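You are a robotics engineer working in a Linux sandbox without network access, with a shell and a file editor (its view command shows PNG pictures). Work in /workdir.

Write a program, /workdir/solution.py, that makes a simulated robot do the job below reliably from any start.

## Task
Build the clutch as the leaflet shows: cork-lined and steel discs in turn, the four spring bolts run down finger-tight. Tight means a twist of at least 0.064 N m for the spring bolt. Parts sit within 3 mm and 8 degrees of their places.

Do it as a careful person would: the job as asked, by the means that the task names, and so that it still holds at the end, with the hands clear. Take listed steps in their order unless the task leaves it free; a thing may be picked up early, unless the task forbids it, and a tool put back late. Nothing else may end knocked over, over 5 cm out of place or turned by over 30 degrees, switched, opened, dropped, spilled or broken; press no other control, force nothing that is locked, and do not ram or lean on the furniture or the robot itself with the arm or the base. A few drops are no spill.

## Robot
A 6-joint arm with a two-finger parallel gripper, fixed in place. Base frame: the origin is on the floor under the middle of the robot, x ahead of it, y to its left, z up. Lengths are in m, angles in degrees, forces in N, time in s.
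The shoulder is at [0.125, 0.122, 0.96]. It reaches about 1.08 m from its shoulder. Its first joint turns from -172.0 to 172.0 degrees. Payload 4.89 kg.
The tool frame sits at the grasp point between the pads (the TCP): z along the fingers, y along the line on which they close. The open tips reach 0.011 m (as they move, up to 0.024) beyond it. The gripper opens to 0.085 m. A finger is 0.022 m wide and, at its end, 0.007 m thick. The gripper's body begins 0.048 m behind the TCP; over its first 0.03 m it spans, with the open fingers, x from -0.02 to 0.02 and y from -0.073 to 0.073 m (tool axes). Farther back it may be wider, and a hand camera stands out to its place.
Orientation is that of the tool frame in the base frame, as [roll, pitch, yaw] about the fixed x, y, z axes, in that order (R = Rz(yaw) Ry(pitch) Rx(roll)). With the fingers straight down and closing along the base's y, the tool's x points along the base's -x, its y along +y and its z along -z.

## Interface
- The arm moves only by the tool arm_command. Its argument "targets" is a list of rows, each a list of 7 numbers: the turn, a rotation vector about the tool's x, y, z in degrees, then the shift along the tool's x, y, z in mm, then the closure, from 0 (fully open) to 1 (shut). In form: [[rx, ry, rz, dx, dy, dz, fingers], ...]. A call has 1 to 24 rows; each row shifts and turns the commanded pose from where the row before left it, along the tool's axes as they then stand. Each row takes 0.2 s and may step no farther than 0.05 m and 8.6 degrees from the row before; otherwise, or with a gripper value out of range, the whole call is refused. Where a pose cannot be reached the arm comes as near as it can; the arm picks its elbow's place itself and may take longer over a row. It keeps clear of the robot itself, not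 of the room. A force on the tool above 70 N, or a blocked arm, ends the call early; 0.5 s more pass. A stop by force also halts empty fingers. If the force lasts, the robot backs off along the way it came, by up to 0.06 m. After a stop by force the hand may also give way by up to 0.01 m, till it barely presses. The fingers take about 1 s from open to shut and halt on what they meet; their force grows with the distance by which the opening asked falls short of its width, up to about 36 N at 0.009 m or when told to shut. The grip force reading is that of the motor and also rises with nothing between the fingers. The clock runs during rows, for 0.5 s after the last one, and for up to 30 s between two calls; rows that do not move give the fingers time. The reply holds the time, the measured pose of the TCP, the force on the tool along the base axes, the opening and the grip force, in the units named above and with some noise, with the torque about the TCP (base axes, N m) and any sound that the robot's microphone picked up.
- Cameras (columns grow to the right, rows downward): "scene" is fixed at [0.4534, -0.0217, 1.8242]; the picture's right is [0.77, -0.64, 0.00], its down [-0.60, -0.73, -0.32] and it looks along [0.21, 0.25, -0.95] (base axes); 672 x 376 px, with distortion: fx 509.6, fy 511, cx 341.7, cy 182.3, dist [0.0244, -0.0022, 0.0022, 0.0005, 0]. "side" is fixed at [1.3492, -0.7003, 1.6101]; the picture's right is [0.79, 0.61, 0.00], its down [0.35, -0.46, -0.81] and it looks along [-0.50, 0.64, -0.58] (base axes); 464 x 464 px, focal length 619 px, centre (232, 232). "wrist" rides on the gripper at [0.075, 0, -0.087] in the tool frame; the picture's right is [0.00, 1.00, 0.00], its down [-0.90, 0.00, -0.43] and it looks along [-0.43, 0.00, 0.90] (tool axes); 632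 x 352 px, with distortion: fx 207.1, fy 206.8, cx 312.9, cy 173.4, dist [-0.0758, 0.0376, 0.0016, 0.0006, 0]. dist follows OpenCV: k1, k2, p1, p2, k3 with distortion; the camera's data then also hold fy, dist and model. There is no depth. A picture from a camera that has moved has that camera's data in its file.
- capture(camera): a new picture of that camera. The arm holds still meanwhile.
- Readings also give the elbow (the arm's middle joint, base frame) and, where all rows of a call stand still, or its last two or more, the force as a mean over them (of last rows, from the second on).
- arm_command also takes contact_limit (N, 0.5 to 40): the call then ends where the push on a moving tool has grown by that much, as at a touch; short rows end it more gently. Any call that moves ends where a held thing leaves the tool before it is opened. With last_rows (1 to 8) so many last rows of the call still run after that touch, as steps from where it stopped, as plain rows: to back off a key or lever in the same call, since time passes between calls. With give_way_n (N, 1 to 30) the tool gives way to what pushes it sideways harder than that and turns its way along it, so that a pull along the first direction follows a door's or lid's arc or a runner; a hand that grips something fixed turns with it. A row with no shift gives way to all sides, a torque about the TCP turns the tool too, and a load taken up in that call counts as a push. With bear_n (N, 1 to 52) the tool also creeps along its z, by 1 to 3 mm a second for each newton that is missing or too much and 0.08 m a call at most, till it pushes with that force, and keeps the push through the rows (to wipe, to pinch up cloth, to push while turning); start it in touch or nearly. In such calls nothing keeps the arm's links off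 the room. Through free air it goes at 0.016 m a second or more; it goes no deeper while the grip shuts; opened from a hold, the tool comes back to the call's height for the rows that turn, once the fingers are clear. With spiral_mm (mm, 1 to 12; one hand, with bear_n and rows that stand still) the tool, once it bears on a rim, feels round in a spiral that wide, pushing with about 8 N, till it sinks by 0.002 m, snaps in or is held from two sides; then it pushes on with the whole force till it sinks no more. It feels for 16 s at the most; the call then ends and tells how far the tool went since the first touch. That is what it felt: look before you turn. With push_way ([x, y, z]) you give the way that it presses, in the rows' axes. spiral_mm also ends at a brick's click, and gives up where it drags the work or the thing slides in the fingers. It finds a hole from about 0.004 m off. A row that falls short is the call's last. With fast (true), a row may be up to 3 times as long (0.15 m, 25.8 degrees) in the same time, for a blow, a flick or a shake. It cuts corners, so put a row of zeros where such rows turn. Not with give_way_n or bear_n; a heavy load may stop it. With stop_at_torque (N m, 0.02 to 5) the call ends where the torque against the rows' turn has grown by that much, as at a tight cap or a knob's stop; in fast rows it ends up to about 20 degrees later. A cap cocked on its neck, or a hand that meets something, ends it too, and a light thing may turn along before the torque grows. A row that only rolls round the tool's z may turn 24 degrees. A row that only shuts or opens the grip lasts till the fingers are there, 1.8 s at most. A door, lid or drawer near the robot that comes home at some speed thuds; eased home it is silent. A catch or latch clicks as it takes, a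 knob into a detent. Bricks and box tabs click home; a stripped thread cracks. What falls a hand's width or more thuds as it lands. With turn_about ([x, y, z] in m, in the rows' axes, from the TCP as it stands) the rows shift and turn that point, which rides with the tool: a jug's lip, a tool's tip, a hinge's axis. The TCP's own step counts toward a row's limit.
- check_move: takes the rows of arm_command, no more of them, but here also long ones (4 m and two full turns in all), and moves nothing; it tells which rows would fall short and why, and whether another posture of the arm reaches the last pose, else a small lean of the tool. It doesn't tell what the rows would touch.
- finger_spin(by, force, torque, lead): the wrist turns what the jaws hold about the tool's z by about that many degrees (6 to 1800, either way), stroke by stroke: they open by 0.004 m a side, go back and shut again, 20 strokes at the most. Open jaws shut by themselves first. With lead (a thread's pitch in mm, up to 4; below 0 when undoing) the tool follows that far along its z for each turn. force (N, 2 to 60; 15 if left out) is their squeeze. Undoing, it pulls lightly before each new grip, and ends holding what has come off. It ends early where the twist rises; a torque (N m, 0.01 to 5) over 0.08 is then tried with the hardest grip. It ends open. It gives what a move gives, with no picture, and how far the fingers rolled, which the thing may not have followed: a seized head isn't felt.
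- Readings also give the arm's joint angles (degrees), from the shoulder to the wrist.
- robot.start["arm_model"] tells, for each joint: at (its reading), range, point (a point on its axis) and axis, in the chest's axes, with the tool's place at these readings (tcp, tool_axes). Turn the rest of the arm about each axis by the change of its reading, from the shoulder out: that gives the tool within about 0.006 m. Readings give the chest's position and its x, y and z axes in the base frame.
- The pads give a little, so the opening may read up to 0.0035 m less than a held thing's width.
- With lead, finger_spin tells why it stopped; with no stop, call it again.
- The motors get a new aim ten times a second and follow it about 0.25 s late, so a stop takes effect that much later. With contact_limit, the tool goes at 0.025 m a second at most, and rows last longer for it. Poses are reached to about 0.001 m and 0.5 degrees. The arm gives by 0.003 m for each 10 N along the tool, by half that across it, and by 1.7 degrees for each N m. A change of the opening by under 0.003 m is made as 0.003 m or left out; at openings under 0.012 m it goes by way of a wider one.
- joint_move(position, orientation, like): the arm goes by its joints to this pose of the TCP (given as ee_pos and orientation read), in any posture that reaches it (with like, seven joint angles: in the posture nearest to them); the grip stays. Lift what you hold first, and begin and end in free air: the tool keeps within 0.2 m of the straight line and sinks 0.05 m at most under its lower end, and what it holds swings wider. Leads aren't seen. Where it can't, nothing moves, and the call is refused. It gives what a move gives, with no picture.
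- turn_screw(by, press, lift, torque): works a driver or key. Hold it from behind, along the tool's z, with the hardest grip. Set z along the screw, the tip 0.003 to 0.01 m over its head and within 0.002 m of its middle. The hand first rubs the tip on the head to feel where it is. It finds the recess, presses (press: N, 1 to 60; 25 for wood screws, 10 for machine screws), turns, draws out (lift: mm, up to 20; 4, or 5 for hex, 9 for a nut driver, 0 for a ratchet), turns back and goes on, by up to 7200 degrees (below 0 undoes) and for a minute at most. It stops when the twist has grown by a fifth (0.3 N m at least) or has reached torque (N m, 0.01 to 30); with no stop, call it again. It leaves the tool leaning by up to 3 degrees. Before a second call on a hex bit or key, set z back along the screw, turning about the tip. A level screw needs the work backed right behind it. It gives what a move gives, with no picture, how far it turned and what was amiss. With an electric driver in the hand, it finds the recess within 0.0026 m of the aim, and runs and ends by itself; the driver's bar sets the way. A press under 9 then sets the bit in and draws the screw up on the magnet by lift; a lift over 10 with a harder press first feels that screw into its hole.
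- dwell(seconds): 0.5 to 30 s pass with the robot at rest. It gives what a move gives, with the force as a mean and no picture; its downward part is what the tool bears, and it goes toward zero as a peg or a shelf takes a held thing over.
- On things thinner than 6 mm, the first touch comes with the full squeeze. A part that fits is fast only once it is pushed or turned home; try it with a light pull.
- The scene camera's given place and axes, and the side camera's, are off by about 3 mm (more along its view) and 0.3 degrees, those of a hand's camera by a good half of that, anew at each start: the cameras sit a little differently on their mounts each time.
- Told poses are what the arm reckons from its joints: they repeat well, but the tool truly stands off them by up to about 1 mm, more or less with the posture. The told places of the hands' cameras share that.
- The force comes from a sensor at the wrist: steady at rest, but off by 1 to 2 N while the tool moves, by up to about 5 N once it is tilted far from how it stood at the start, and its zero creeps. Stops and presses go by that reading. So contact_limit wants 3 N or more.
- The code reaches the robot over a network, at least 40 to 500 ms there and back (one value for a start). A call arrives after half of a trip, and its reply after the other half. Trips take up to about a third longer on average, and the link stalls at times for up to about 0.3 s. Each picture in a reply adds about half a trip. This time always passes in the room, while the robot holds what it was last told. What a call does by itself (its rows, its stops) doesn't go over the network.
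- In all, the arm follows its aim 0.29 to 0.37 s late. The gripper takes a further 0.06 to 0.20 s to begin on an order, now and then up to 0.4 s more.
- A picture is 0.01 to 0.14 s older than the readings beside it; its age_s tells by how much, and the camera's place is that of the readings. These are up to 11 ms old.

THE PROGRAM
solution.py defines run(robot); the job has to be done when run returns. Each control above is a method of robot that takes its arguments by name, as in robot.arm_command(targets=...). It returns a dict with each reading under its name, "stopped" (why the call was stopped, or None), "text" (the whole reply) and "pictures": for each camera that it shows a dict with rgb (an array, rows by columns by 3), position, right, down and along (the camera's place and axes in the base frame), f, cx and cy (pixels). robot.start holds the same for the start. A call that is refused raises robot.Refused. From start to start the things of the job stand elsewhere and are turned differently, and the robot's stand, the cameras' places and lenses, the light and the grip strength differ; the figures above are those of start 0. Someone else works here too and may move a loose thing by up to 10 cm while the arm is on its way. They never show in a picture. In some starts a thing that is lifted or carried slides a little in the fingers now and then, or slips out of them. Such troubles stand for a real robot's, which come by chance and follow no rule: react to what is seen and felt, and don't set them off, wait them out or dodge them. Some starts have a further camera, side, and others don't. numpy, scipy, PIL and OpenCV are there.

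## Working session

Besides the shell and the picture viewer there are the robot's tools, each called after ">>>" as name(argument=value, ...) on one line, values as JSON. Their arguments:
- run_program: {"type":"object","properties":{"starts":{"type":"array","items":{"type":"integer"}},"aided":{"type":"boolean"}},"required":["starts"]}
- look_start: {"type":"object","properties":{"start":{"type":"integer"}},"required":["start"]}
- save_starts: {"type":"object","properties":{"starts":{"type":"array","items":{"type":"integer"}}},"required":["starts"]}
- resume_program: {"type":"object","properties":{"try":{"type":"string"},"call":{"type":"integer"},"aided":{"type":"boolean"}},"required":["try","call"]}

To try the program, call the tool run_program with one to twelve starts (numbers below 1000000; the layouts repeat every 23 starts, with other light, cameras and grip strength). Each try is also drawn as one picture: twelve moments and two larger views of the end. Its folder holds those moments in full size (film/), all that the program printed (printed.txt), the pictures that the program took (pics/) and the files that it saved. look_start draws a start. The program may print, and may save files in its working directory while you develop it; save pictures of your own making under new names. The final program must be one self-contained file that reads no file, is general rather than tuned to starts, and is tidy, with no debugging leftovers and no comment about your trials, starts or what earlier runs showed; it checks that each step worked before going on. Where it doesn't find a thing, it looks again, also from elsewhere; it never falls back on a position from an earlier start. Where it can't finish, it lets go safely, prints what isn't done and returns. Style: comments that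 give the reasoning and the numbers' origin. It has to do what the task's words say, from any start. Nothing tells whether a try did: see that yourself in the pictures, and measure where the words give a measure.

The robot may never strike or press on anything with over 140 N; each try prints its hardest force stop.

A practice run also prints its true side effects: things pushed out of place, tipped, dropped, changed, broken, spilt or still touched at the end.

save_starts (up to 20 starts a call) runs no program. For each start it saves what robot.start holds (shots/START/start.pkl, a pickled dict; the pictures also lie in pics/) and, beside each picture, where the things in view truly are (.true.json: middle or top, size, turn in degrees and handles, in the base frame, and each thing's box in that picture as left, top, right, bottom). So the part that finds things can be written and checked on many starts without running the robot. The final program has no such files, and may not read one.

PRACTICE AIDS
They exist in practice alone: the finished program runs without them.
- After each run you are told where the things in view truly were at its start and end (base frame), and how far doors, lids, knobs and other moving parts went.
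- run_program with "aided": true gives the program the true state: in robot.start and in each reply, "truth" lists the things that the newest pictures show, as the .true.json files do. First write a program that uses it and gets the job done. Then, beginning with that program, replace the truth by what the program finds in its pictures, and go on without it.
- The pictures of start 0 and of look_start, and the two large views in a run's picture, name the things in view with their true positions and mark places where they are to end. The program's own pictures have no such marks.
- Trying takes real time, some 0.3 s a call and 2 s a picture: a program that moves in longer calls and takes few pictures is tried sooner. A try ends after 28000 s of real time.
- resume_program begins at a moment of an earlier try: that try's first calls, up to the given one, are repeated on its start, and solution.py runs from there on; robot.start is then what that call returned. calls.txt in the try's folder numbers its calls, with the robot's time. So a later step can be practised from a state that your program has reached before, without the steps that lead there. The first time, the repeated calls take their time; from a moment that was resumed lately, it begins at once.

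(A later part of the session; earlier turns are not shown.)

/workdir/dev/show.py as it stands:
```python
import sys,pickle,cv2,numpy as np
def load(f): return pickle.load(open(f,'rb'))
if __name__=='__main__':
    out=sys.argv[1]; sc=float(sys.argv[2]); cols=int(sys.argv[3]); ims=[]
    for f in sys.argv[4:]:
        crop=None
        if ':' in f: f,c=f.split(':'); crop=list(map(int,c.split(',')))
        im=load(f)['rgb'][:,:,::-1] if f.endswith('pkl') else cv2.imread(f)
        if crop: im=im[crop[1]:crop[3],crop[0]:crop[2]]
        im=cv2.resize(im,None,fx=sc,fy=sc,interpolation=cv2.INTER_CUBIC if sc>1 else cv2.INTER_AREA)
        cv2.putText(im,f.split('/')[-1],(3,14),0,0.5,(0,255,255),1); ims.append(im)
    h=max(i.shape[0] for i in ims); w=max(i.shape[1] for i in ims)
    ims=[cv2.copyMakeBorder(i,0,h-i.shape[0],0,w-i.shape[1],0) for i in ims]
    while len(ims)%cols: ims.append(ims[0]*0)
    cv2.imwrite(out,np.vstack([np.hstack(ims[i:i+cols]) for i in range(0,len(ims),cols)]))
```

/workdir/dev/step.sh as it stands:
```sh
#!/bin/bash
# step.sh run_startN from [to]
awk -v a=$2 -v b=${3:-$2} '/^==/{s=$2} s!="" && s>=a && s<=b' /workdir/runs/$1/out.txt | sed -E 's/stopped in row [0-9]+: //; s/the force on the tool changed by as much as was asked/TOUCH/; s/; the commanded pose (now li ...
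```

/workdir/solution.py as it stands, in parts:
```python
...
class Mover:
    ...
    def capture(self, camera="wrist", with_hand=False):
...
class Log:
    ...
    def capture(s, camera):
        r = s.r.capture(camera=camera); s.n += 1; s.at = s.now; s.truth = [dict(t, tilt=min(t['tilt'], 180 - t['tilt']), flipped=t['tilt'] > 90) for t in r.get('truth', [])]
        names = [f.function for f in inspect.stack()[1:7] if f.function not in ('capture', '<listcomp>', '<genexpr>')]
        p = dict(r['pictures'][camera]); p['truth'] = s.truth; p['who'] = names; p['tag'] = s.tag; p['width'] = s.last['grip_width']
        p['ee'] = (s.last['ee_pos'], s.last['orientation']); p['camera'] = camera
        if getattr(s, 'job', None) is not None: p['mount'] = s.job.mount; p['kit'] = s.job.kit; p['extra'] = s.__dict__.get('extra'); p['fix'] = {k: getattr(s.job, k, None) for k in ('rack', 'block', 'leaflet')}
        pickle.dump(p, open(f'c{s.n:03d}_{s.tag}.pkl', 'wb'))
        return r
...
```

```bash
cd /workdir/dev; cat > seq.py <<'E'
import sys,glob,json,os,numpy as np
d=glob.glob('/workdir/runs/'+sys.argv[1])[0]; a,b=int(sys.argv[2]),int(sys.argv[3])
rows=[l.split() for l in open(d+'/calls.txt') if l[0].isdigit()]
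js=sorted(glob.glob(d+'/pics/*.json')); js=[j for j in js if not os.path.basename(j).startswith('000') and 'true' not in j]
t=0;k=0;out=[]
for r in rows:
    n,tt,name=int(r[0]),float(r[1]),r[3]
    if name=='capture':
        s=f'[{n}|{os.path.basename(js[k])[:3]}]'; k+=1
    else: s=('' if name=='arm_command' else name[:4])+f'{tt-t:.0f}'
    t=tt
    if a<=n<=b: out.append(s)
print(' '.join(out))
E
python3 seq.py 049_start71 30 760; cat ../runs/049_start71/pics/011_wrist.json | head -c 600; cat ../runs/049_start71/printed.txt
```

```text
[30|037] 8 [32|040] 2 [34|042] 2 [36|045] 2 [38|047] 2 [40|050] 2 [42|052] 2 [44|055] 2 [46|057] 2 [48|060] 2 [50|062] 22 [52|065] 3 [54|067] 3 4 2 2 4 8 2 1 3 2 3 1 2 6 1 [70|088] 5 [72|090] 3 3 6 2 2 2 [79|099] 4 [81|101] 3 [83|104] 3 5 2 2 6 3 1 3 1 2 1 2 5 [97|121] 5 [99|123] 3 3 1 5 2 2 6 [107|133] 6 [109|135] 3 [111|137] 3 4 2 1 1 2 2 4 8 2 1 1 1 3 2 2 1 2 6 1 [132|161] 5 [134|163] 3 3 1 1 2 5 2 2 2 [144|174] 4 [146|177] 3 [148|179] 3 4 2 2 3 7 2 1 4 2 3 1 2 5 [163|195] 6 [165|198] 3 [167|200] 3 4 2 2 4 8 2 1 3 2 3 1 2 6 1 [183|218] 4 [185|220] 3 [187|222] 3 3 2 2 3 7 2 1 1 1 3 1 3 2 2 4 [204|241] 6 [206|243] 3 [208|245] 3 4 2 2 2 4 8 2 1 4 1 2 1 2 6 1 [225|264] 5 [227|266] 4 4 6 1 2 1 2 [235|275] 5 [237|277] 4 5 6 2 1 2 [244|284] 4 [246|287] 3 [248|289] 3 4 1 1 2 2 3 7 2 1 4 1 2 1 2 5 [265|307] 6 [267|309] 3 [269|311] 3 4 1 1 1 2 2 4 7 2 1 3 1 3 1 2 6 1 [288|331] 5 [290|334] 5 [292|336] 4 [294|338] 4 2 1 [298|342] 2 2 2 5 1 1 1 3 2 2 3 [310|355] 5 [312|357] 4 [314|359] 2 2 [317|362] 3 2 2 3 1 2 11 2 2 2 2 2 1 1 1 1 1 1 2 2 5 [339|385] 3 [341|387] 4 [343|389] 3 3 2 [347|393] 2 2 2 4 2 2 1 2 18 2 3 2 1 1 1 1 1 1 1 2 18 2 2 3 1 2 3 [375|423] 4 [377|425] 4 [379|427] 3 2 [382|431] 2 2 2 3 2 1 1 1 4 2 2 6 [395|444] 3 [397|446] 4 [399|448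] 2 2 [402|451] 2 2 2 5 1 3 2 2 4 [412|462] 4 [414|464] 4 [416|466] 2 2 [419|469] 2 2 2 4 1 1 3 1 2 3 [430|481] 4 [432|483] 4 [434|485] 2 2 [437|488] 2 2 2 5 1 1 1 3 1 2 6 [449|500] 3 [451|502] 4 [453|504] 2 2 1 [457|509] 3 2 2 4 1 1 1 1 3 1 2 4 [470|522] 3 [472|524] 4 [474|526] 3 5 1 [478|530] 2 2 2 4 2 2 2 5 [487|540] 3 [489|542] 4 [491|544] 5 [493|546] 2 4 [496|549] 3 2 2 4 1 1 1 1 3 2 2 2 2 1 [511|564] 2 2 2 4 1 1 1 2 fing64 1 4 1 fing64 1 4 1 fing25 1 2 1 fing12 2 1 2 4 2 4 [539|595] 4 [541|597] 4 [543|599] 4 3 1 [547|604] 2 2 2 3 2 2 2 2 [556|613] 4 [558|615] 4 [560|617] 3 6 3 [564|621] 2 2 2 6 2 2 1 2 2 [574|631] 3 [576|633] 5 [578|635] 5 [580|638] 2 6 3 [584|642] 2 2 2 5 1 3 2 2 1 2 [595|653] 3 2 2 5 1 2 1 2 fing62 1 3 1 fing62 1 3 1 fing26 1 1 1 fing12 2 1 2 4 2 4 [623|683] 3 [625|685] 4 [627|687] 3 4 1 1 [632|692] 3 2 2 6 1 2 2 2 6 2 [643|703] 3 [645|705] 4 [647|707] 5 [649|709] 2 6 2 1 [654|715] 3 2 2 6 1 3 2 2 2 2 [665|726] 3 2 2 5 1 1 1 2 fing63 1 4 1 fing64 1 4 1 fing25 1 3 1 fing12 2 1 2 3 2 4 [693|756] 3 [695|758] 4 [697|760] 3 6 [700|763] 2 2 2 5 2 1 2 2 [709|772] 3 [711|774] 4 [713|776] 5 [715|778] 2 6 2 [719|782] 3 2 2 5 1 3 2 2 1 2 [730|794] 2 2 2 4 1 1 1 2 fing63 1 4 1 fing63 1 4 1 fing25 1 3 1 fing12 2 1 2 4 2 3
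{"position": [0.5421, -0.5519, 1.1855], "right": [-0.7039, 0.7103, 0.0024], "down": [0.6337, 0.6265, 0.4539], "along": [0.3209, 0.3209, -0.8911], "f": 207.1, "cx": 312.9, "cy": 173.4, "fy": 206.8, "dist": [-0.0758, 0.0376, 0.0016, 0.0006, 0], "model": "radial", "age_s": 0.045}The clutch is built and its four bolts are tight.
```

View /workdir/runs/049_start71/film.png

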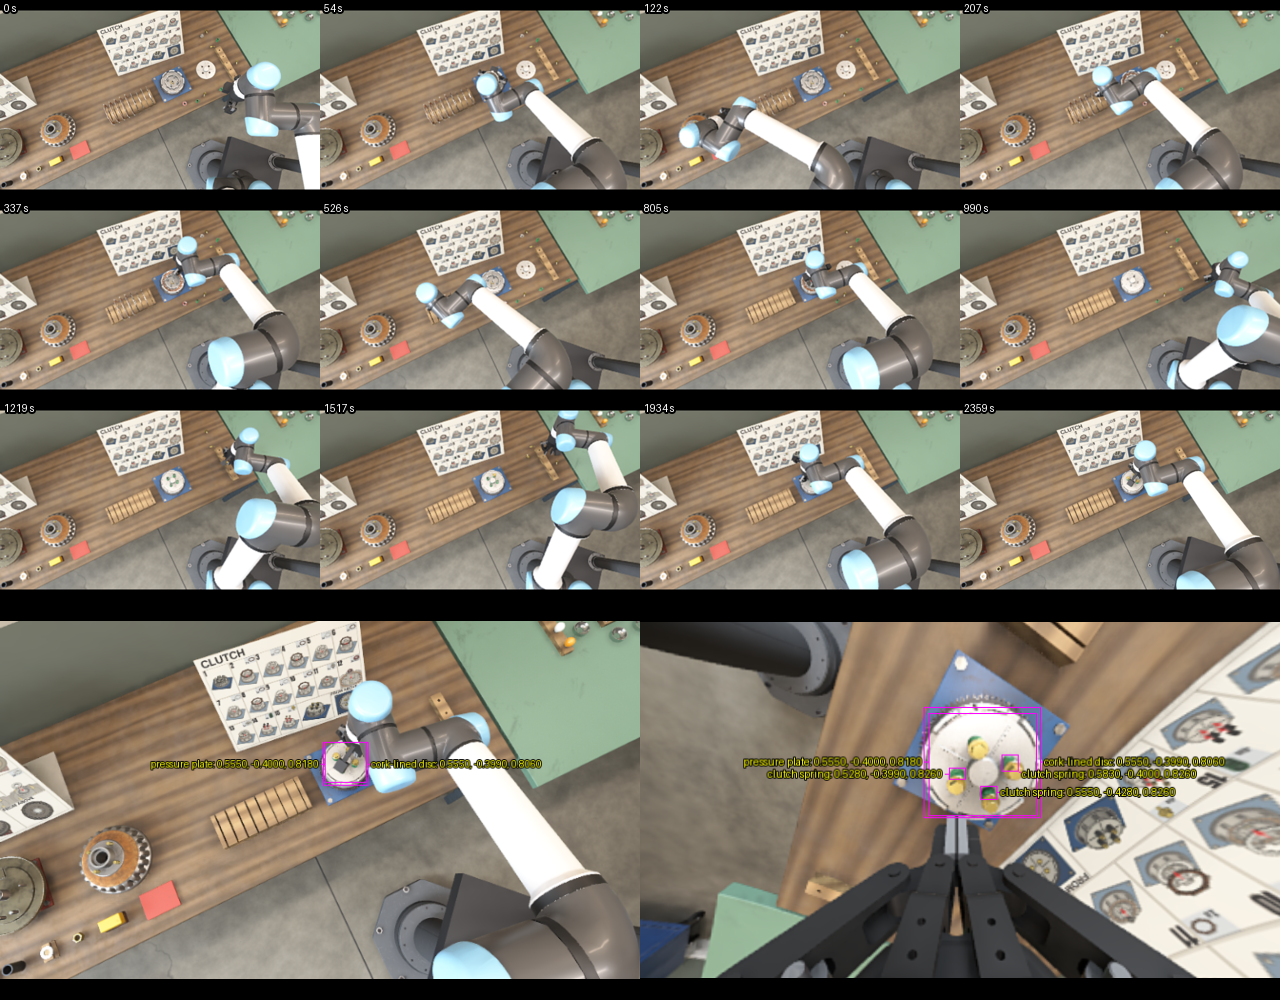

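```bash
cd /workdir/dev; p=../runs/049_start71/pics; python3 show.py /tmp/a.png 0.66 3 $p/385_wrist.png $p/387_wrist.png $p/389_wrist.png $p/393_wrist.png $p/423_wrist.png $p/425_wrist.png $p/427_wrist.png $p/431_wrist.png $p/444_wrist.png; sed -n 347,376p ../runs/049_start71/calls.txt | tr '\n' ';'; ./step.sh 050_start71 11 11 160; grep -n "class Arm" -A135 s1_core.py
```

```text
347 847.8 s capture;348 850.3 s arm_command;349 851.9 s arm_command;350 854.1 s arm_command;351 857.6 s arm_command;352 859.6 s arm_command;353 861.1 s arm_command;354 862.4 s arm_command;355 864.3 s arm_command;356 881.9 s arm_command;357 884.1 s arm_command;358 887.5 s arm_command;359 889.5 s arm_command;360 890.9 s arm_command;361 892.3 s arm_command;362 893.7 s arm_command;363 895.1 s arm_command;364 896.5 s arm_command;365 897.9 s arm_command;366 899.2 s arm_command;367 900.8 s arm_command;368 918.4 s arm_command;369 920.4 s arm_command;370 922.2 s arm_command;371 925.4 s arm_command;372 926.8 s arm_command;373 928.8 s arm_command;374 931.8 s arm_command;375 932.2 s capture;376 935.7 s arm_command;== 11 the pressure plate 72 797 71
inspect pressure plate [0.65 0.63 0.45] [219.8 -9.7 10. ] 1.0
take pressure plate there 0.47 None width 31.0 0.032 err [ 0.1 0.1 -0.4 1.7 3.5 -0. ]
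insert pressure plate True [ 0.4 -0.1 0.7] [ 1. -0.5 0.3]
sees pressure plate 0.44 0.8
263:class Arm:
264-    """Turns poses into rows, and keeps track of the commanded pose from which the rows count."""
265-
266-    def __init__(self, robot):
267-        self.robot, self.kinematics = robot, Kinematics(robot.start)
268-        self.closure = 1 - min(robot.start["grip_width"] / FULL_OPENING, 1)
269-        self.holding = False
270-        self.random = np.random.default_rng(0)
271-        self.read(robot.start)
272-        self.anchor()
273-
274-    def read(self, reply):
275-        self.reply = reply
276-        self.pose = frame(reply["ee_pos"], Rotation.from_euler("xyz", reply["orientation"], degrees=True).as_matrix())
277-        self.joints = self.kinematics.present = np.array(reply["joint angles"])[Kinematics.REAL_JOINTS]
278-        self.force, self.width = np.array(reply["contact_force"]), reply["grip_width"]
279-        return reply
280-
281-    def anchor(self):
282-        """After a stop the commanded pose is known only from the readings."""
283-        self.aim, self.moves_since_anchor = self.pose, 0
284-
285-    def send(self, poses, closure=None, **options):
286-        """Runs through the poses; returns why the arm stopped early, or None."""
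287-        self.closure = self.closure if closure is None else float(closure)
288-        rows, last = [], self.aim
289-        for pose in poses:
290-            six = as_six(inverse(last) @ pose)
291-            rows.append([*np.degrees(six[3:]).tolist(), *(six[:3] / MM).tolist(), self.closure])
292-            last = pose
293-        self.aim = last
294-        for first in range(0, len(rows), 24):
295-            stopped = self.read(self.robot.arm_command(targets=rows[first:first + 24], **options))["stopped"]
296-            if stopped:
297-                self.anchor()
298-                return stopped
299-        return None
300-
301-    def glide(self, poses, **options):
302-        """A move through free air: the reading then refines the estimate of the commanded pose."""
303-        stopped = self.send(poses, **options)
304-        if not stopped:
305-            self.moves_since_anchor += 1
306-            error = as_six(inverse(self.aim) @ self.pose)
307-            beyond_rounding = np.abs(error[:3]).max() > 1.2 * MM or np.abs(error[3:]).max() > np.radians(0.7)
308-            self.aim = self.aim @ nudge(error * (0.8 if beyond_rounding else max(0.5 / self.moves_since_anchor, 0.1)))
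309-        return stopped
310-
311-    def line(self, pose, step=30 * MM, **options):
312-        stopped = self.glide(straight(self.aim, pose, step), **options)
313-        if "left the tool" in (stopped or "") and not self.holding:  # what the fingertips pressed on counts as held
314-            stopped = self.glide(straight(self.aim, pose, step), **options)
315-        return stopped
316-
317-    def settle(self, pose, error_of, tolerance, tries=8):
318-        """Moves are rounded to about a millimetre; a small detour with a turn in it rounds them anew."""
319-        for attempt in range(tries):
320-            if error_of(self.pose) < tolerance * (1 + attempt / tries):
321-                return
322-            detour = moved(pose, 2 * MM * UP) @ turn(self.random.normal(size=3), 2.0)
323-            self.glide(straight(self.aim, moved(detour, self.random.uniform(-2, 2, 3) * [MM, MM, 0]), 30 * MM) + [pose])
324-
325-    def open_to(self, opening):
326-        self.send([self.aim], closure=np.clip(1 - opening / FULL_OPENING, 0, 1))
327-
328-    def rest_force(self):
329-        return np.array(self.read(self.robot.dwell(seconds=0.5))["contact_force"])
330-
331-
332-# ---------------------------------------------------------------- pictures
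333-
334-def read_pixels(image, pixels):
335-    flat = pixels.reshape(-1, 2)
336-    rows = np.resize(flat, (len(flat) // 1024 + 1, 1024, 2)).astype(np.float32)  # remap wants an oblong
337-    values = cv2.remap(image, rows, None, cv2.INTER_LINEAR, borderValue=(np.nan,) * 4)
338-    return values.reshape(-1, *image.shape[2:])[:len(flat)].reshape(*pixels.shape[:-1], *image.shape[2:])
339-
340-
341-class View:
342-    """A picture with its camera; `mount` corrects the camera's told pose, in the camera's own axes."""
343-
344-    def __init__(self, picture, mount=np.eye(4)):
345-        self.rgb = np.array(picture["rgb"], np.float32)
346-        left, _, right = np.linalg.svd(np.column_stack([picture["right"], picture["down"], picture["along"]]))
347-        self.told = frame(picture["position"], left @ right)
348-        self.focal = np.array([picture["f"], picture.get("fy", picture["f"])])
349-        self.centre = np.array([picture["cx"], picture["cy"]])
350-        self.distortion = np.array(picture.get("dist", np.zeros(5)), float)
351-        self.remount(mount)
352-
353-    def remount(self, mount):
354-        self.pose = self.told @ mount
355-        self.local, self.position = inverse(self.pose), self.pose[:3, 3]
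356-
357-    def project(self, points):
358-        local = apply(self.local, points)
359-        depth = np.maximum(local[..., 2], 1e-3)
360-        x, y = np.clip(local[..., 0] / depth, -3, 3), np.clip(local[..., 1] / depth, -3, 3)
361-        k1, k2, p1, p2, k3 = self.distortion
362-        r2 = x * x + y * y
363-        gain = 1 + r2 * (k1 + r2 * (k2 + r2 * k3))
364-        bent = np.stack([x * gain + 2 * p1 * x * y + p2 * (r2 + 2 * x * x),
365-                         y * gain + p1 * (r2 + 2 * y * y) + 2 * p2 * x * y], axis=-1)
366-        return bent * self.focal + self.centre
367-
368-    def rays(self, pixels):
369-        pixels = np.asarray(pixels, float)
370-        matrix = np.array([[self.focal[0], 0, self.centre[0]], [0, self.focal[1], self.centre[1]], [0, 0, 1]])
371-        flat = cv2.undistortPoints(pixels.reshape(-1, 1, 2), matrix, self.distortion).reshape(-1, 2)
372-        return (np.column_stack([flat, np.ones(len(flat))]) @ self.pose[:3, :3].T).reshape(*pixels.shape[:-1], 3)
373-
374-    def at_height(self, pixels, z):
375-        rays = self.rays(pixels)
376-        return self.position + rays * ((z - self.position[2]) / rays[..., 2:])
377-
378-    def sample(self, points, image=None):
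379-        """The picture's (or a like-sized image's) values where these points appear; NaN outside it."""
380-        return read_pixels(self.rgb if image is None else image, self.project(points))
381-
382-    def cover(self, hulls, grow=0):
383-        """The pixels covered by the convex hulls of these sets of points."""
384-        mask = np.zeros(self.rgb.shape[:2], np.uint8)
385-        for points in hulls:
386-            if (apply(self.local, points)[:, 2] > 0).any():
387-                cv2.fillConvexPoly(mask, cv2.convexHull(np.round(self.project(points) * 8).astype(np.int32)), 1, shift=3)
388-        return cv2.dilate(mask, np.ones((2 * grow + 1, 2 * grow + 1))) > 0
389-
390-    def blank_hand(self, opening):
391-        """Blanks the pixels in which the hand's own camera sees the fingers."""
392-        mask = np.zeros(self.rgb.shape[:2], np.uint8)
393-        tool = self.told @ inverse(CAMERA_IN_TOOL)
394-        spheres = place_spheres(tool, hand_spheres(opening))
395-        for centre, radius in zip(spheres[:, :3], spheres[:, 3] + 4 * MM):
396-            depth = apply(self.local, centre)[2]
397-            if depth > 30 * MM:
398-                cv2.circle(mask, self.project(centre).astype(int).tolist(), int(self.focal[0] * radius / depth), 1, -1)
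```

View /tmp/a.png

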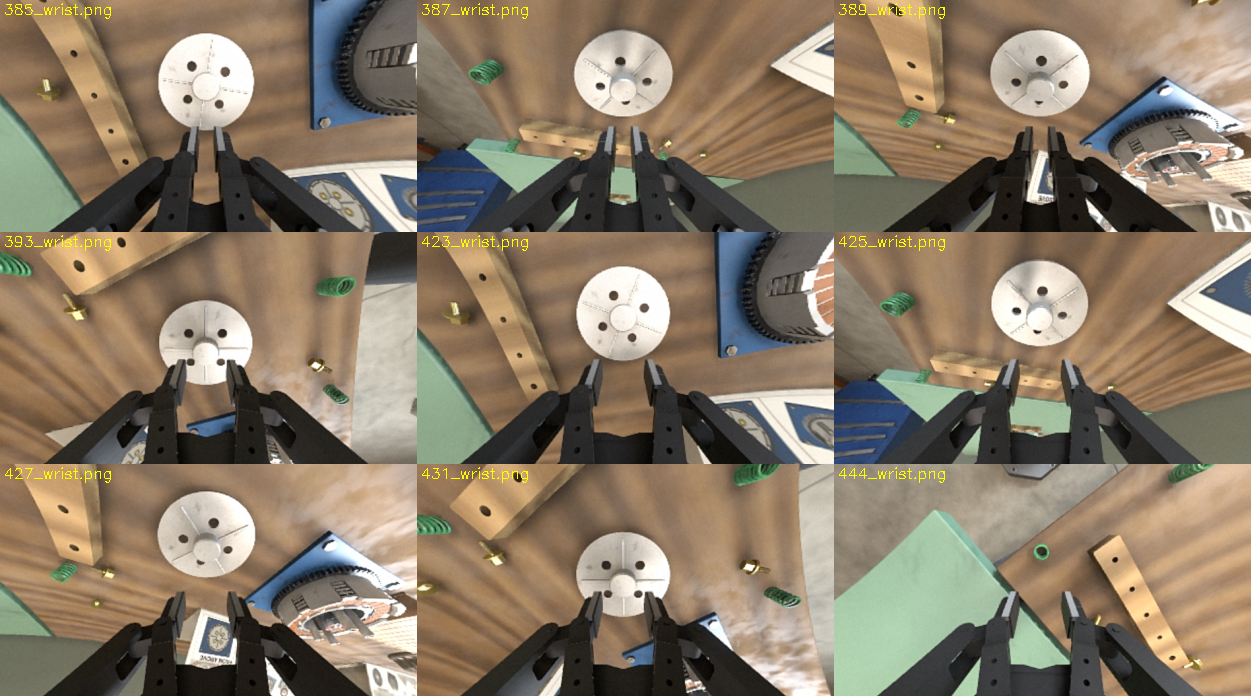

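```bash
cd /workdir; cat > dev/x_peek.py <<'E'
def run(robot):
    s=robot.start; print(s['text'][:900].replace('\n','; '))
    r=robot.capture(camera='wrist')
    print([(t['name'],t['centre'],t['tilt'],t['yaw']) for t in r.get('truth',[]) if 'plate' in t['name']])
E
cp dev/x_peek.py solution.py
```

```text
(no output)
```

>>> resume_program(try="049_start71", call=356, aided=true)

```text
start 71: the program ran to its end; ended at 883 s after 1 calls; force stops 1, the hardest at 70 N; side effects: cl plate is still touched; picture: runs/051_start71/film.png
truly, at the start (base frame, m): cork-lined disc middle [0.817, -0.11, 0.819], turned -45.0 degrees; steel disc middle [0.711, -0.216, 0.818], turned 45.0 degrees; cork-lined disc middle [0.795, -0.131, 0.819], turned -45.0 degrees; steel disc middle [0.689, -0.237, 0.818], turned 45.0 degrees; cork-lined disc middle [0.774, -0.152, 0.819], turned -45.0 degrees; steel disc middle [0.668, -0.258, 0.818], turned 45.0 degrees; cork-lined disc middle [0.753, -0.173, 0.819], turned -45.0 degrees; steel disc middle [0.647, -0.279, 0.818], turned -135.0 degrees; cork-lined disc middle [0.732, -0.194, 0.819], turned -45.0 degrees; push piece middle [0.48, -0.745, 0.765], turned -115.0 degrees; release bearing middle [0.449, -0.311, 0.754], turned -101.0 degrees; pressure plate middle [0.394, -0.549, 0.76], turned 23.0 degrees; clutch spring middle [0.277, -0.459, 0.763], turned -169.0 degrees; clutch spring middle [0.381, -0.751, 0.763], turned -118.0 degrees; clutch spring middle [0.386, -0.347, 0.763], turned 95.0 degrees; clutch spring middle [0.142, -0.563, 0.763], turned -161.0 degrees
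truly, at the end (base frame, m): cork-lined disc middle [0.555, -0.399, 0.786], turned 90.0 degrees; steel disc middle [0.555, -0.399, 0.804], turned 45.0 degrees; cork-lined disc middle [0.555, -0.4, 0.791], turned 90.0 degrees; steel disc middle [0.555, -0.4, 0.799], turned 45.0 degrees; cork-lined disc middle [0.555, -0.399, 0.796], turned 90.0 degrees; steel disc middle [0.555, -0.4, 0.793], turned 46.0 degrees; cork-lined disc middle [0.555, -0.399, 0.801], turned 90.0 degrees; steel disc middle [0.555, -0.399, 0.788], turned 14.0 degrees; cork-lined disc middle [0.555, -0.399, 0.806], turned 90.0 degrees; push piece middle [0.555, -0.399, 0.805], turned -69.0 degrees; release bearing middle [0.555, -0.4, 0.813], turned -71.0 degrees; pressure plate middle [0.554, -0.398, 0.843], turned 58.0 degrees; clutch spring middle [0.277, -0.459, 0.763], turned -169.0 degrees; clutch spring middle [0.381, -0.751, 0.763], turned -118.0 degrees; clutch spring middle [0.386, -0.347, 0.763], turned 95.0 degrees; clutch spring middle [0.142, -0.563, 0.763], turned -161.0 degrees
time: 881.9; ee_pos: [0.5538, -0.3977, 0.8635]; orientation: [-179.9, -0.2, -134.4]; contact_force: [-0.7, -2.7, 5.7]; mean force: [0.11, -0.48, 6.96]; wrist_torque: [0.17, 0.08, 0.01]; grip_width: 0.0313; grip_force: 36.6; joint angles: [-51.0, 28.2, 0.0, 97.5, 125.9, 90.1, -96.6]; elbow: [0.1921, -0.1518, 1.334]; joints allow a turn about the tool's z of: [270.0, -80.0]; the tool went since the first touch: [-0.0017, 0.0015, -0.0038]; chest position: [0.0001, -0.0001, 0.9599]; chest axes: [[1.0, 0.0, 0.0002], [0.0, 1.0, 0.0], [-0.0002, 0.0, 1.0]]; stops so far: 1, the hardest at 70 N
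[('pressure plate', [0.554, -0.398, 0.843], 0, 58.0)]
```

>>> resume_program(try="049_start71", call=368, aided=true)

```text
start 71: the program ran to its end; ended at 920 s after 1 calls; force stops 0; side effects: cl plate is still touched; picture: runs/052_start71/film.png
truly, at the start (base frame, m): cork-lined disc middle [0.817, -0.11, 0.819], turned -45.0 degrees; steel disc middle [0.711, -0.216, 0.818], turned 45.0 degrees; cork-lined disc middle [0.795, -0.131, 0.819], turned -45.0 degrees; steel disc middle [0.689, -0.237, 0.818], turned 45.0 degrees; cork-lined disc middle [0.774, -0.152, 0.819], turned -45.0 degrees; steel disc middle [0.668, -0.258, 0.818], turned 45.0 degrees; cork-lined disc middle [0.753, -0.173, 0.819], turned -45.0 degrees; steel disc middle [0.647, -0.279, 0.818], turned -135.0 degrees; cork-lined disc middle [0.732, -0.194, 0.819], turned -45.0 degrees; push piece middle [0.48, -0.745, 0.765], turned -115.0 degrees; release bearing middle [0.449, -0.311, 0.754], turned -101.0 degrees; pressure plate middle [0.394, -0.549, 0.76], turned 23.0 degrees; clutch spring middle [0.277, -0.459, 0.763], turned -169.0 degrees; clutch spring middle [0.381, -0.751, 0.763], turned -118.0 degrees; clutch spring middle [0.386, -0.347, 0.763], turned 95.0 degrees; clutch spring middle [0.142, -0.563, 0.763], turned -161.0 degrees
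truly, at the end (base frame, m): steel disc middle [0.555, -0.399, 0.804], turned 45.0 degrees; cork-lined disc middle [0.555, -0.399, 0.806], turned 90.0 degrees; release bearing middle [0.555, -0.4, 0.813], turned -71.0 degrees; pressure plate middle [0.408, -0.55, 0.76], turned 12.0 degrees; clutch spring middle [0.277, -0.459, 0.763], turned -169.0 degrees; clutch spring middle [0.381, -0.751, 0.763], turned -118.0 degrees; clutch spring middle [0.386, -0.347, 0.763], turned 95.0 degrees; clutch spring middle [0.142, -0.563, 0.763], turned -161.0 degrees; spring bolt middle [0.461, -0.785, 0.76], turned -55.0 degrees; spring bolt middle [0.357, -0.399, 0.76], turned -149.0 degrees; spring bolt middle [0.398, -0.701, 0.76], turned 20.0 degrees; clutch leaflet middle [0.77, -0.546, 0.883], turned -141.0 degrees
time: 919.0; ee_pos: [0.4084, -0.5492, 0.7807]; orientation: [179.9, 0.4, -179.8]; contact_force: [1.2, 0.7, 5.2]; mean force: [0.02, -0.22, 7.05]; wrist_torque: [-0.16, -0.04, 0.04]; grip_width: 0.0313; grip_force: 36.6; joint angles: [-69.6, 37.2, 0.0, 97.5, 134.8, 89.6, -69.8]; elbow: [0.1561, -0.2388, 1.298]; joints allow a turn about the tool's z of: [240.0, -100.0]; the tool went since the first touch: [0.0019, -0.0018, 0.0]; chest position: [0.0002, -0.0, 0.9599]; chest axes: [[1.0, 0.0, 0.0], [0.0, 1.0, -0.0001], [0.0, 0.0001, 1.0]]; stops so far: 1, the hardest at 70 N
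[('pressure plate', [0.408, -0.549, 0.76], 0, 12.0)]
```

>>> resume_program(try="049_start71", call=316)

```text
start 71: the program ran to its end; ended at 782 s after 1 calls; force stops 0; side effects: none; picture: runs/053_start71/film.png
truly, at the start (base frame, m): cork-lined disc middle [0.817, -0.11, 0.819], turned -45.0 degrees; steel disc middle [0.711, -0.216, 0.818], turned 45.0 degrees; cork-lined disc middle [0.795, -0.131, 0.819], turned -45.0 degrees; steel disc middle [0.689, -0.237, 0.818], turned 45.0 degrees; cork-lined disc middle [0.774, -0.152, 0.819], turned -45.0 degrees; steel disc middle [0.668, -0.258, 0.818], turned 45.0 degrees; cork-lined disc middle [0.753, -0.173, 0.819], turned -45.0 degrees; steel disc middle [0.647, -0.279, 0.818], turned -135.0 degrees; cork-lined disc middle [0.732, -0.194, 0.819], turned -45.0 degrees; push piece middle [0.48, -0.745, 0.765], turned -115.0 degrees; release bearing middle [0.449, -0.311, 0.754], turned -101.0 degrees; pressure plate middle [0.394, -0.549, 0.76], turned 23.0 degrees; clutch spring middle [0.277, -0.459, 0.763], turned -169.0 degrees; clutch spring middle [0.381, -0.751, 0.763], turned -118.0 degrees; clutch spring middle [0.386, -0.347, 0.763], turned 95.0 degrees; clutch spring middle [0.142, -0.563, 0.763], turned -161.0 degrees
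truly, at the end (base frame, m): cork-lined disc middle [0.555, -0.399, 0.786], turned 90.0 degrees; steel disc middle [0.555, -0.399, 0.804], turned 45.0 degrees; cork-lined disc middle [0.555, -0.4, 0.791], turned 90.0 degrees; steel disc middle [0.555, -0.4, 0.799], turned 45.0 degrees; cork-lined disc middle [0.555, -0.399, 0.796], turned 90.0 degrees; steel disc middle [0.555, -0.4, 0.793], turned 46.0 degrees; cork-lined disc middle [0.555, -0.399, 0.801], turned 90.0 degrees; steel disc middle [0.555, -0.399, 0.788], turned 14.0 degrees; cork-lined disc middle [0.555, -0.399, 0.806], turned 90.0 degrees; push piece middle [0.555, -0.399, 0.805], turned -71.0 degrees; release bearing middle [0.449, -0.311, 0.754], turned -101.0 degrees; pressure plate middle [0.394, -0.549, 0.76], turned 23.0 degrees; clutch spring middle [0.277, -0.459, 0.763], turned -169.0 degrees; clutch spring middle [0.381, -0.751, 0.763], turned -118.0 degrees; clutch spring middle [0.386, -0.347, 0.763], turned 95.0 degrees; clutch spring middle [0.142, -0.563, 0.763], turned -161.0 degrees
time: 780.9; ee_pos: [0.4492, -0.3109, 0.8105]; orientation: [-179.9, -0.2, -164.8]; contact_force: [-0.1, -0.7, 0.5]; wrist_torque: [0.09, -0.01, -0.03]; grip_width: 0.0315; grip_force: 0.1; joint angles: [-54.1, 19.0, 0.0, 123.0, 142.1, 90.2, -69.3]; elbow: [0.1469, -0.108, 1.3619]; joints allow a turn about the tool's z of: [240.0, -100.0]; chest position: [0.0002, -0.0001, 0.9599]; chest axes: [[1.0, 0.0, 0.0], [0.0, 1.0, 0.0], [0.0, 0.0, 1.0]]
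[]
```

```bash
cd /workdir/dev; cat s9_discs.py
```

```text
# ---------------------------------------------------------------- laying the discs into the basket

class DiscGrip:
    """A way to hold a disc: the tool's pose in a frame at the disc's middle, whose x points away from the hand."""

    def __init__(self, kind, merit, roll=None, lean=0.0):
        self.by_faces, self.merit = roll is None, merit
        if self.by_faces:  # between two tabs, the tips reaching in to the lining's inner edge
            self.angles, self.width, self.opening = kind.plain, kind.thickness, 16 * MM
            self.tool = frame_zx((-69 * MM, 0, 0), EX, EY)
        else:  # across the ring at a tab or tooth; leaning, the pads reach down with a corner
            self.angles, self.width = np.arange(0, 360, kind.period), kind.radius - kind.inner + 0.5 * MM
            self.opening = self.width + 8 * MM
            tips = level((self.width / 2 - kind.radius, 0, -kind.thickness / 2), roll) @ turn(EY, -lean)
            self.tool = pads_at(tips, self.width) @ shift(x=PAD_HALF_WIDTH if lean else 0)

    @classmethod
    def all(cls, kind):
        """Upright pads, whose tips are rounded, ride up over the 2 mm edge of a steel disc."""
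        leans = [(0.25, 48.0), (-0.2, 0.0)] if kind is CORK else [(0.25, 48.0)]
        return [cls(kind, 0.9)] + [cls(kind, merit, roll, lean) for merit, lean in leans for roll in (90, 270)]

    def frames(self, pose):
        return [pose @ turn(UP, angle) @ turn(EX, flip) for angle in self.angles for flip in (0, 180)]


class DiscLayer(Handler):
    """Carries the discs from the rack into the basket and sees each one onto its seat."""

    def in_slot(self, kind, slot):
        """The pose of the disc in this slot, seen from the rack's open end; None if the slot is empty."""
        guess = self.rack @ shift(slot * RACK_PITCH, 0, RACK_CENTRE) @ turn(EY, -90) @ turn(UP, kind.plain[0])
        outward = azimuth(self.rack[:3, 0] * kind.rack_end)
        views = [self.look(guess[:3, 3] + 15 * MM * UP, 0.19, outward + side, 42) for side in (-25, 25)]
        views = [view for view in views if view is not None]
        if not views:
            return None

        def leaning(poses):
            return 0.3 * np.abs(poses[:, 2, 2]) + 5 * np.abs(poses[:, 2, 3] - guess[2, 3])

        pose, match = kind.fit(views, guess, (1 * MM, 3 * MM, 4 * MM, 2, 1, kind.period / 3), None, leaning, self.bench + RACK_TOP)
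        off = as_six(inverse(guess) @ pose)
        if DEBUG: DEBUG('rack', slot, round(float(match), 2), (off * [1e3, 1e3, 1e3, 57, 57, 57]).round(1))
        if match < 0.15 or np.linalg.norm(off[:3]) > 12 * MM:
            return None
        self.rack = moved(self.rack, (pose - guess)[:3, 3] * (1, 1, 0) / 2)
        spin = wrap(np.degrees(off[5]), kind.period)  # the fit is good to 2 degrees, the rack holds a disc truer than that
        return pose @ turn(UP, -spin) if abs(spin) < 3 else pose

    def find_stray(self, kind):
        """Searches the bench for a disc that was not there at first, and measures its pose from close by."""
        for aside in (0, 60, -60):
            self.arm.open_to(FULL_OPENING)
            views, fits = self.overview(aside), []
            for guess, strength in kind.candidates(views, self.first_views, self.kit):
                seeing = self.nearest_seeing(views, guess[:3, 3], 4)
                if seeing and np.linalg.norm(apply(inverse(self.kit), guess[:3, 3]) - (0, 0, 0.045)) > 15 * MM:
                    pose, match = kind.fit(seeing, guess, (4 * MM, 4 * MM, 4 * MM, 6, 6, kind.period / 2), count=240)
                    fits.append((match + 0.3 * strength, pose))
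            match, pose = max(fits, key=lambda fit: fit[0], default=(0, None))
            if DEBUG: DEBUG('stray', np.round([fit[0] for fit in fits], 2))
            if match > 0.17:
                self.loose.append(Thing(kind, pose))
                yaw = azimuth(pose[:3, 2] * np.sign(pose[2, 2])) if tilt_of(pose) > 20 else self.toward_robot(pose[:3, 3])
                close = [self.look(pose[:3, 3], 0.19, yaw + side, 30, leeway=40) for side in (-70, 0, 70)]
                views = [view for view in close if view is not None] or self.nearest_seeing(views, pose[:3, 3], 4)
                self.loose.pop()
                pose, match = kind.fit(views, pose, (2 * MM, 2 * MM, 2 * MM, 2, 2, kind.period / 3))
                if DEBUG: DEBUG(' close', round(float(match), 2), (apply(inverse(self.kit), pose[:3, 3]) * 1000).round(1), round(tilt_of(pose)))
                if match > 0.12:
                    return pose
        raise GiveUp(f"a {kind.name} has gone astray and is not to be found")

    def disc_grasps(self, kind, pose):
        """Grips with their frames: those with room first, and of these the ones by the faces and nearest to the plumb line."""
        solids, found = self.solids(), []
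        for grip in DiscGrip.all(kind):
            for disc in grip.frames(pose):
                tool = disc @ grip.tool
                joints = self.kinematics.solve(tool)
                if joints is not None and tool[2, 2] < 0.1:
                    room = self.room([tool @ shift(z=-back) for back in (2.5 * MM, 0.015, 0.035)], grip.opening, solids)
                    turning = abs(joints[5] - self.arm.joints[5]) / 3600
                    found += [(min(room / (3 * MM), 1) + grip.merit - 0.5 * tool[2, 2] - turning, grip, disc)] if room > 0.5 * MM else []
        return [entry[1:] for entry in sorted(found, key=lambda entry: -entry[0])]

    def take_disc(self, kind, pose, skip=0):
        """Grips the disc and lifts it clear; returns the grip, or None if the fingers did not get it."""
        arm = self.arm
        grasps = self.disc_grasps(kind, pose)
        if not grasps:
            raise GiveUp(f"the fingers have no room at a {kind.name}")
        grip, disc = grasps[skip % len(grasps)]
        tool, self.loose = disc @ grip.tool, self.loose + [Thing(kind, pose)]
        start = tool @ shift(z=-0.035)
        arm.open_to(grip.opening)
        try:
            self.travel(start)
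        except Balked:
            return None
        finally:
            self.loose.pop()
        arm.settle(start, lambda now: np.abs((inverse(start) @ now)[:2, 3] * (1, 0.5)).max(), 0.4 * MM)
        touched = arm.line(tool @ shift(z=0 if grip.by_faces else 4 * MM), step=6 * MM, contact_limit=4)
        off = (inverse(tool) @ arm.pose)[:3, 3]
        if off[2] > -4 * MM:
            if touched and not grip.by_faces:  # the tips catch so low an edge only while they bear on its support
                arm.line(arm.aim @ shift(z=1.5 * MM))
            arm.open_to(0)
        if DEBUG: DEBUG('take', grip.by_faces, round(tool[2, 2], 2), arm.width, (off * 1000).round(1))
        if not max(grip.width - 3.5 * MM, 1 * MM) < arm.width < grip.width + 2 * MM:
            arm.open_to(grip.opening)
            arm.line(start, step=8 * MM)
            return None
        self.held, arm.holding = Thing(kind, inverse(grip.tool @ frame(off * (1, 0, 1)))), True
        self.load = place_spheres(self.held.pose, kind.spheres())
        self.lift_disc(pose)
        return grip

    def lift_disc(self, pose):
        """Lifts the disc by the freest way. Out of its slot it is tipped over at once: dropped upright, it would roll."""
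        arm, axis = self.arm, pose[:3, 2] * np.sign(pose[2, 2])
        spheres, solids = place_spheres(arm.pose, self.load), self.solids()
        ways = [unit(UP - 0.99 * axis[2] * axis)]  # up in its own plane, as out of a slot
        ways += [UP, -arm.pose[:3, 2], axis] if tilt_of(pose) < 70 else []
        way = max(ways, key=lambda way: 2 * MM * way[2] + sum(
            min(clearance(spheres + np.r_[way * far, 0], solids), 5 * MM) for far in (0.015, 0.03, 0.045)))
        tipping = []
        if tilt_of(pose) > 80:
            kind = self.held.part
            out = moved(arm.aim, (self.bench + RACK_TOP + 3 * MM + kind.radius - pose[2, 3]) * UP)
            edge = frame((*pose[:2, 3], self.bench + RACK_TOP + 3 * MM), self.rack[:3, :3])
            tipping = [moved(edge @ turn(EY * kind.rack_end, angle) @ inverse(edge) @ out, angle / 5 * MM * UP)
                       for angle in np.arange(0, 43 if kind is STEEL else 17, 8.4)]  # its tabs soon stop a cork disc that leans
        if tipping and self.room(tipping[1:], arm.width, solids, self.load) > 1 * MM:
            stopped = arm.glide(straight(arm.aim, tipping[0], 10 * MM) + tipping[1:], contact_limit=12)
            self.check_grip()
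            if not stopped:
                return
        arm.line(moved(arm.aim, 0.045 * way), step=10 * MM, contact_limit=15)
        self.check_grip()

    def lay_in(self, kind, grip):
        """Dips the disc's far side between hub and wall, which lines it up, and lets it go.

        At a slope of 15 degrees, and no less, the lower finger clears the wall.
        """
        arm, hold = self.arm, self.held.pose
        discs = [self.kit @ turn(UP, angle) @ shift(1 * MM, 0, 64 * MM) @ turn(EY, 15) @ turn(EX, flip)
                 for angle in grip.angles for flip in (0, 180)]
        solids, tools = self.solids(but=self.basket), [disc @ inverse(hold) for disc in discs]
        tools = [tool for tool in tools if tool[2, 2] < 0 and self.room([tool], grip.opening, self.posts()) > 1 * MM]
        goal = self.travel_above(self.by_ease(tools, grip.opening, 8 * MM, solids), 0.04, kind.berth)
        above = moved(goal, 0.018 * UP)
        arm.line(above)
        arm.settle(above, lambda pose: sideways(pose @ hold, goal @ hold), 0.6 * MM)
        self.check_grip()
        arm.line(goal, step=1.5 * MM, contact_limit=4)
        self.check_grip()
        if DEBUG: DEBUG('dip', round(azimuth(self.kit[:3, :3].T @ (goal @ hold)[:3, 0])), round((arm.pose - goal)[2, 3] * 1000, 1))
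        if grip.by_faces:
            self.forget_load()
            arm.send([moved(arm.aim, 1 * MM * UP), moved(arm.aim, 2 * MM * UP)], closure=1 - 13 * MM / FULL_OPENING)
            arm.line(arm.aim @ shift(z=-0.021), step=3 * MM)
            arm.line(moved(arm.aim @ shift(z=-0.02), 0.04 * UP))
        else:
            self.let_go()

    def press_rim(self, pose, seat):
        """Presses a slanting disc's high side down, one finger between hub and wall and the other outside the basket.

        With its pad's face at a radius of 57.5 mm the finger just clears both the wall and the splines.
        """
        arm, opening, toward = self.arm, 18 * MM, azimuth(-pose[:3, 2] * np.sign(pose[2, 2]))
        tip = apply(self.kit, (57.5 * MM + opening / 2) * heading(toward) + (seat + 8 * MM) * UP)
        tools = [pads_at(level(tip, azimuth(self.kit[:3, 0]) + toward + side), opening) for side in (-90, 90)]
        arm.open_to(opening)
        goal = self.travel_above(self.by_ease(tools, opening, 3 * MM, self.solids(but=self.basket)), 0.08 - seat, 10 * MM)
        above = moved(goal, (0.08 - seat) * UP)
        arm.settle(above, lambda now: sideways(now, goal), 0.4 * MM)
        arm.line(goal, step=2 * MM, contact_limit=12)
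        if DEBUG: DEBUG('press', round(toward), round((arm.pose - goal)[2, 3] * 1000, 1))
        arm.line(above, step=10 * MM)

    def shuffle(self, kind, pose):
        """Slides and turns a disc that lies on top with both fingertips, till its tabs or teeth find their slots."""
        arm = self.arm
        spin = wrap(azimuth(pose[:3, 0]), kind.period)
        top = self.kit @ frame(pose[:3, 3] + kind.thickness / 2 * UP)
        tools = [pads_at(top @ turn(UP, azimuth(pose[:3, 3]) + side), FULL_OPENING) for side in (0, 180, 30, -30, 150, -150)]
        tools = [tool for tool in tools if self.kinematics.solve(tool, margin=8 + abs(spin)) is not None]
        tool = self.travel_above(self.by_ease(tools, FULL_OPENING, 3 * MM, self.solids(but=self.basket)), 0.03, 10 * MM)
        if arm.line(moved(tool, -3 * MM * UP), step=2 * MM, contact_limit=4):
            pressing = inverse(top) @ moved(arm.aim, -2 * MM * UP)  # the arm's give turns 2 mm into some 6 N
            centred = self.kit @ shift(z=pose[2, 3] + kind.thickness / 2) @ turn(UP, -spin)
            way = straight(top, centred, 1.5 * MM, 1.5)
            way += [centred @ frame(step) @ turn(UP, twist) for twist in (2, -2, 0) for step in circle(1.5 * MM, 6)]
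            arm.send([top @ pressing] + [step @ pressing for step in way], contact_limit=20)
        if DEBUG: DEBUG('shuffle', round(spin, 1), arm.reply['stopped'], round((arm.pose - tool)[2, 3] * 1000, 1), arm.force)
        arm.line(moved(arm.aim, 0.035 * UP), step=10 * MM)

    def see_basket(self, index):
        self.arm.open_to(FULL_OPENING)
        middle, front = apply(self.kit, (0, 0, HUB_TOP)), azimuth(-self.kit[:3, 1])
        views = []
        for distance, side, slant in ((0.16, 0, 0), (0.17, 90, 25)):
            views += filter(None, [self.look(middle, distance, front + side, slant, leeway=90)])
            pose, seated = disc_in_basket(views, self.kit, index) if views else (None, False)
            if seated:
                break
        if DEBUG: DEBUG('see', seated, *([] if pose is None else [(pose[:3, 3] * 1000).round(1), round(tilt_of(pose)), round(azimuth(-pose[:3, 2] * np.sign(pose[2, 2])))]))
        if DEBUG: self.note(None)
        return pose, seated

    def seat(self, index):
        """Works a disc that is on the basket down to its seat; returns whether it is there, and else its pose if seen."""
        for _ in range(9):
            pose, seated = self.see_basket(index)
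            if seated or pose is None or np.linalg.norm(pose[:2, 3]) > 15 * MM:
                break
            if tilt_of(pose) < 7 and pose[2, 3] > HUB_TOP - 2 * MM:
                self.shuffle(PACK[index], pose)
            else:
                self.press_rim(pose, seat_height(index))
        return seated, None if pose is None else self.kit @ pose

    def lay_disc(self, index):
        kind, pose, misses = PACK[index], None, 0
        slot = max((slot for slot in self.racked if (slot > 0) == (kind is STEEL)), key=abs, default=None)
        for _ in range(8):
            if pose is None and slot is not None:  # a disc that slips early drops back into its slot
                self.racked.add(slot)
                pose = self.in_slot(kind, slot)
                self.racked.remove(slot)
            pose = self.find_stray(kind) if pose is None else pose
            try:
                grip = self.take_disc(kind, pose, misses)
                if grip is None:
                    pose, misses = None, misses + 1
                    continue
                self.lay_in(kind, grip)
            except Lost:
                if DEBUG: DEBUG('LOST')
                self.recover()
            seated, pose = self.seat(index)
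            if seated:
                return
        raise GiveUp(f"the {kind.name} will not go onto its seat")
```

>>> resume_program(try="049_start71", call=336)

```text
start 71: the program ran to its end; ended at 825 s after 1 calls; force stops 1, the hardest at 70 N; side effects: none; picture: runs/054_start71/film.png
truly, at the start (base frame, m): cork-lined disc middle [0.817, -0.11, 0.819], turned -45.0 degrees; steel disc middle [0.711, -0.216, 0.818], turned 45.0 degrees; cork-lined disc middle [0.795, -0.131, 0.819], turned -45.0 degrees; steel disc middle [0.689, -0.237, 0.818], turned 45.0 degrees; cork-lined disc middle [0.774, -0.152, 0.819], turned -45.0 degrees; steel disc middle [0.668, -0.258, 0.818], turned 45.0 degrees; cork-lined disc middle [0.753, -0.173, 0.819], turned -45.0 degrees; steel disc middle [0.647, -0.279, 0.818], turned -135.0 degrees; cork-lined disc middle [0.732, -0.194, 0.819], turned -45.0 degrees; push piece middle [0.48, -0.745, 0.765], turned -115.0 degrees; release bearing middle [0.449, -0.311, 0.754], turned -101.0 degrees; pressure plate middle [0.394, -0.549, 0.76], turned 23.0 degrees; clutch spring middle [0.277, -0.459, 0.763], turned -169.0 degrees; clutch spring middle [0.381, -0.751, 0.763], turned -118.0 degrees; clutch spring middle [0.386, -0.347, 0.763], turned 95.0 degrees; clutch spring middle [0.142, -0.563, 0.763], turned -161.0 degrees
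truly, at the end (base frame, m): steel disc middle [0.555, -0.399, 0.804], turned 45.0 degrees; cork-lined disc middle [0.555, -0.399, 0.801], turned 90.0 degrees; cork-lined disc middle [0.555, -0.399, 0.806], turned 90.0 degrees; push piece middle [0.555, -0.399, 0.804], turned -69.0 degrees; release bearing middle [0.555, -0.4, 0.813], turned -71.0 degrees; pressure plate middle [0.394, -0.549, 0.76], turned 23.0 degrees; clutch spring middle [0.381, -0.751, 0.763], turned -118.0 degrees; clutch spring middle [0.386, -0.347, 0.763], turned 95.0 degrees; clutch spring middle [0.142, -0.563, 0.763], turned -161.0 degrees; spring bolt middle [0.461, -0.785, 0.76], turned -55.0 degrees; spring bolt middle [0.357, -0.399, 0.76], turned -149.0 degrees; spring bolt middle [0.398, -0.701, 0.76], turned 20.0 degrees; spring bolt middle [0.233, -0.65, 0.76], turned -86.0 degrees; clutch leaflet middle [0.77, -0.546, 0.883], turned -141.0 degrees
time: 824.2; ee_pos: [0.555, -0.3992, 0.8414]; orientation: [-179.9, -0.1, -134.9]; contact_force: [0.4, -0.7, 1.8]; wrist_torque: [0.05, 0.03, -0.02]; grip_width: 0.014; grip_force: 0.1; joint angles: [-51.0, 30.2, 0.0, 98.3, 128.6, 90.1, -96.1]; elbow: [0.1999, -0.162, 1.3269]; joints allow a turn about the tool's z of: [270.0, -80.0]; chest position: [0.0002, -0.0001, 0.9599]; chest axes: [[1.0, 0.0, 0.0], [0.0, 1.0, 0.0], [0.0, 0.0, 1.0]]; stops so far: 1, the hardest at 70 N; stopped in row 2: the force on the tool passed its limit at 70 N (the readings are from after the stop); the commanded pose is now the measured one
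[]
```

```bash
cd /workdir/runs; sed -n 317,340p 049_start71/calls.txt | tr '\n' ';'; echo; grep -h "^pressed" 04[34]*/out.txt 050*/out.txt | tr '\n' ';'; grep " s10 " 050_start71/calls.log | tail -14 | sed -E 's/.*rows ([0-9]+).*ee_pos: (\[[^]]*\]).*contact_force: (\[[^]]*\]).*/\1 \2 \3/'
```

```text
317 781.2 s capture;318 783.8 s arm_command;319 785.5 s arm_command;320 787.3 s arm_command;321 790.3 s arm_command;322 791.7 s arm_command;323 793.8 s arm_command;324 805.2 s arm_command;325 806.8 s arm_command;326 808.8 s arm_command;327 810.5 s arm_command;328 812.0 s arm_command;329 814.1 s arm_command;330 815.5 s arm_command;331 816.9 s arm_command;332 818.3 s arm_command;333 819.7 s arm_command;334 821.1 s arm_command;335 822.5 s arm_command;336 824.2 s arm_command;337 826.2 s arm_command;338 831.3 s arm_command;339 831.6 s capture;340 835.0 s arm_command;
pressed 0.8 34;pressed 0.2 36;pressed 0.2 35;pressed 0.7 31;pressed 0.6 34;pressed 0.5 33;pressed 1.0 33;pressed 0.5 32;pressed 0.8 31;pressed 0.3 33;pressed 0.9 31;pressed 0.5 33;pressed 0.3 36;pressed -0.1 34;pressed 0.7 32;pressed 0.2 34;pressed 0.3 34;pressed 0.4 32;pressed 0.5 34;pressed 0.2 35;pressed 0.5 36;pressed 0.4 35;pressed 0.2 35;pressed 0.6 36;pressed 0.5 31;8 [0.5551, -0.3986, 0.848] [0.2, -1.0, 0.7]
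2 [0.5551, -0.3987, 0.8479] [-0.3, -0.3, 4.5]
2 [0.5552, -0.3987, 0.8478] [-1.3, 1.1, 11.5]
2 [0.5552, -0.3989, 0.8476] [-1.7, 1.6, 15.7]
2 [0.5555, -0.3989, 0.8465] [-1.8, 2.2, 18.6]
2 [0.5556, -0.3991, 0.845] [-2.9, 3.0, 21.4]
2 [0.5557, -0.3991, 0.8419] [-2.7, 3.4, 21.3]
2 [0.5557, -0.399, 0.8414] [-2.2, 1.6, 24.4]
2 [0.5558, -0.3991, 0.8414] [-2.7, 1.9, 29.9]
2 [0.5558, -0.3992, 0.8413] [-3.5, 3.6, 36.3]
7 [0.5552, -0.3986, 0.8738] [0.1, -0.4, 0.5]
1 [0.5552, -0.3986, 0.8738] [0.2, -0.4, 0.6]
21 [0.555, -0.4155, 0.889] [-0.5, -1.1, 0.5]
14 [0.5717, -0.3986, 0.8884] [0.8, 0.4, 0.8]
```

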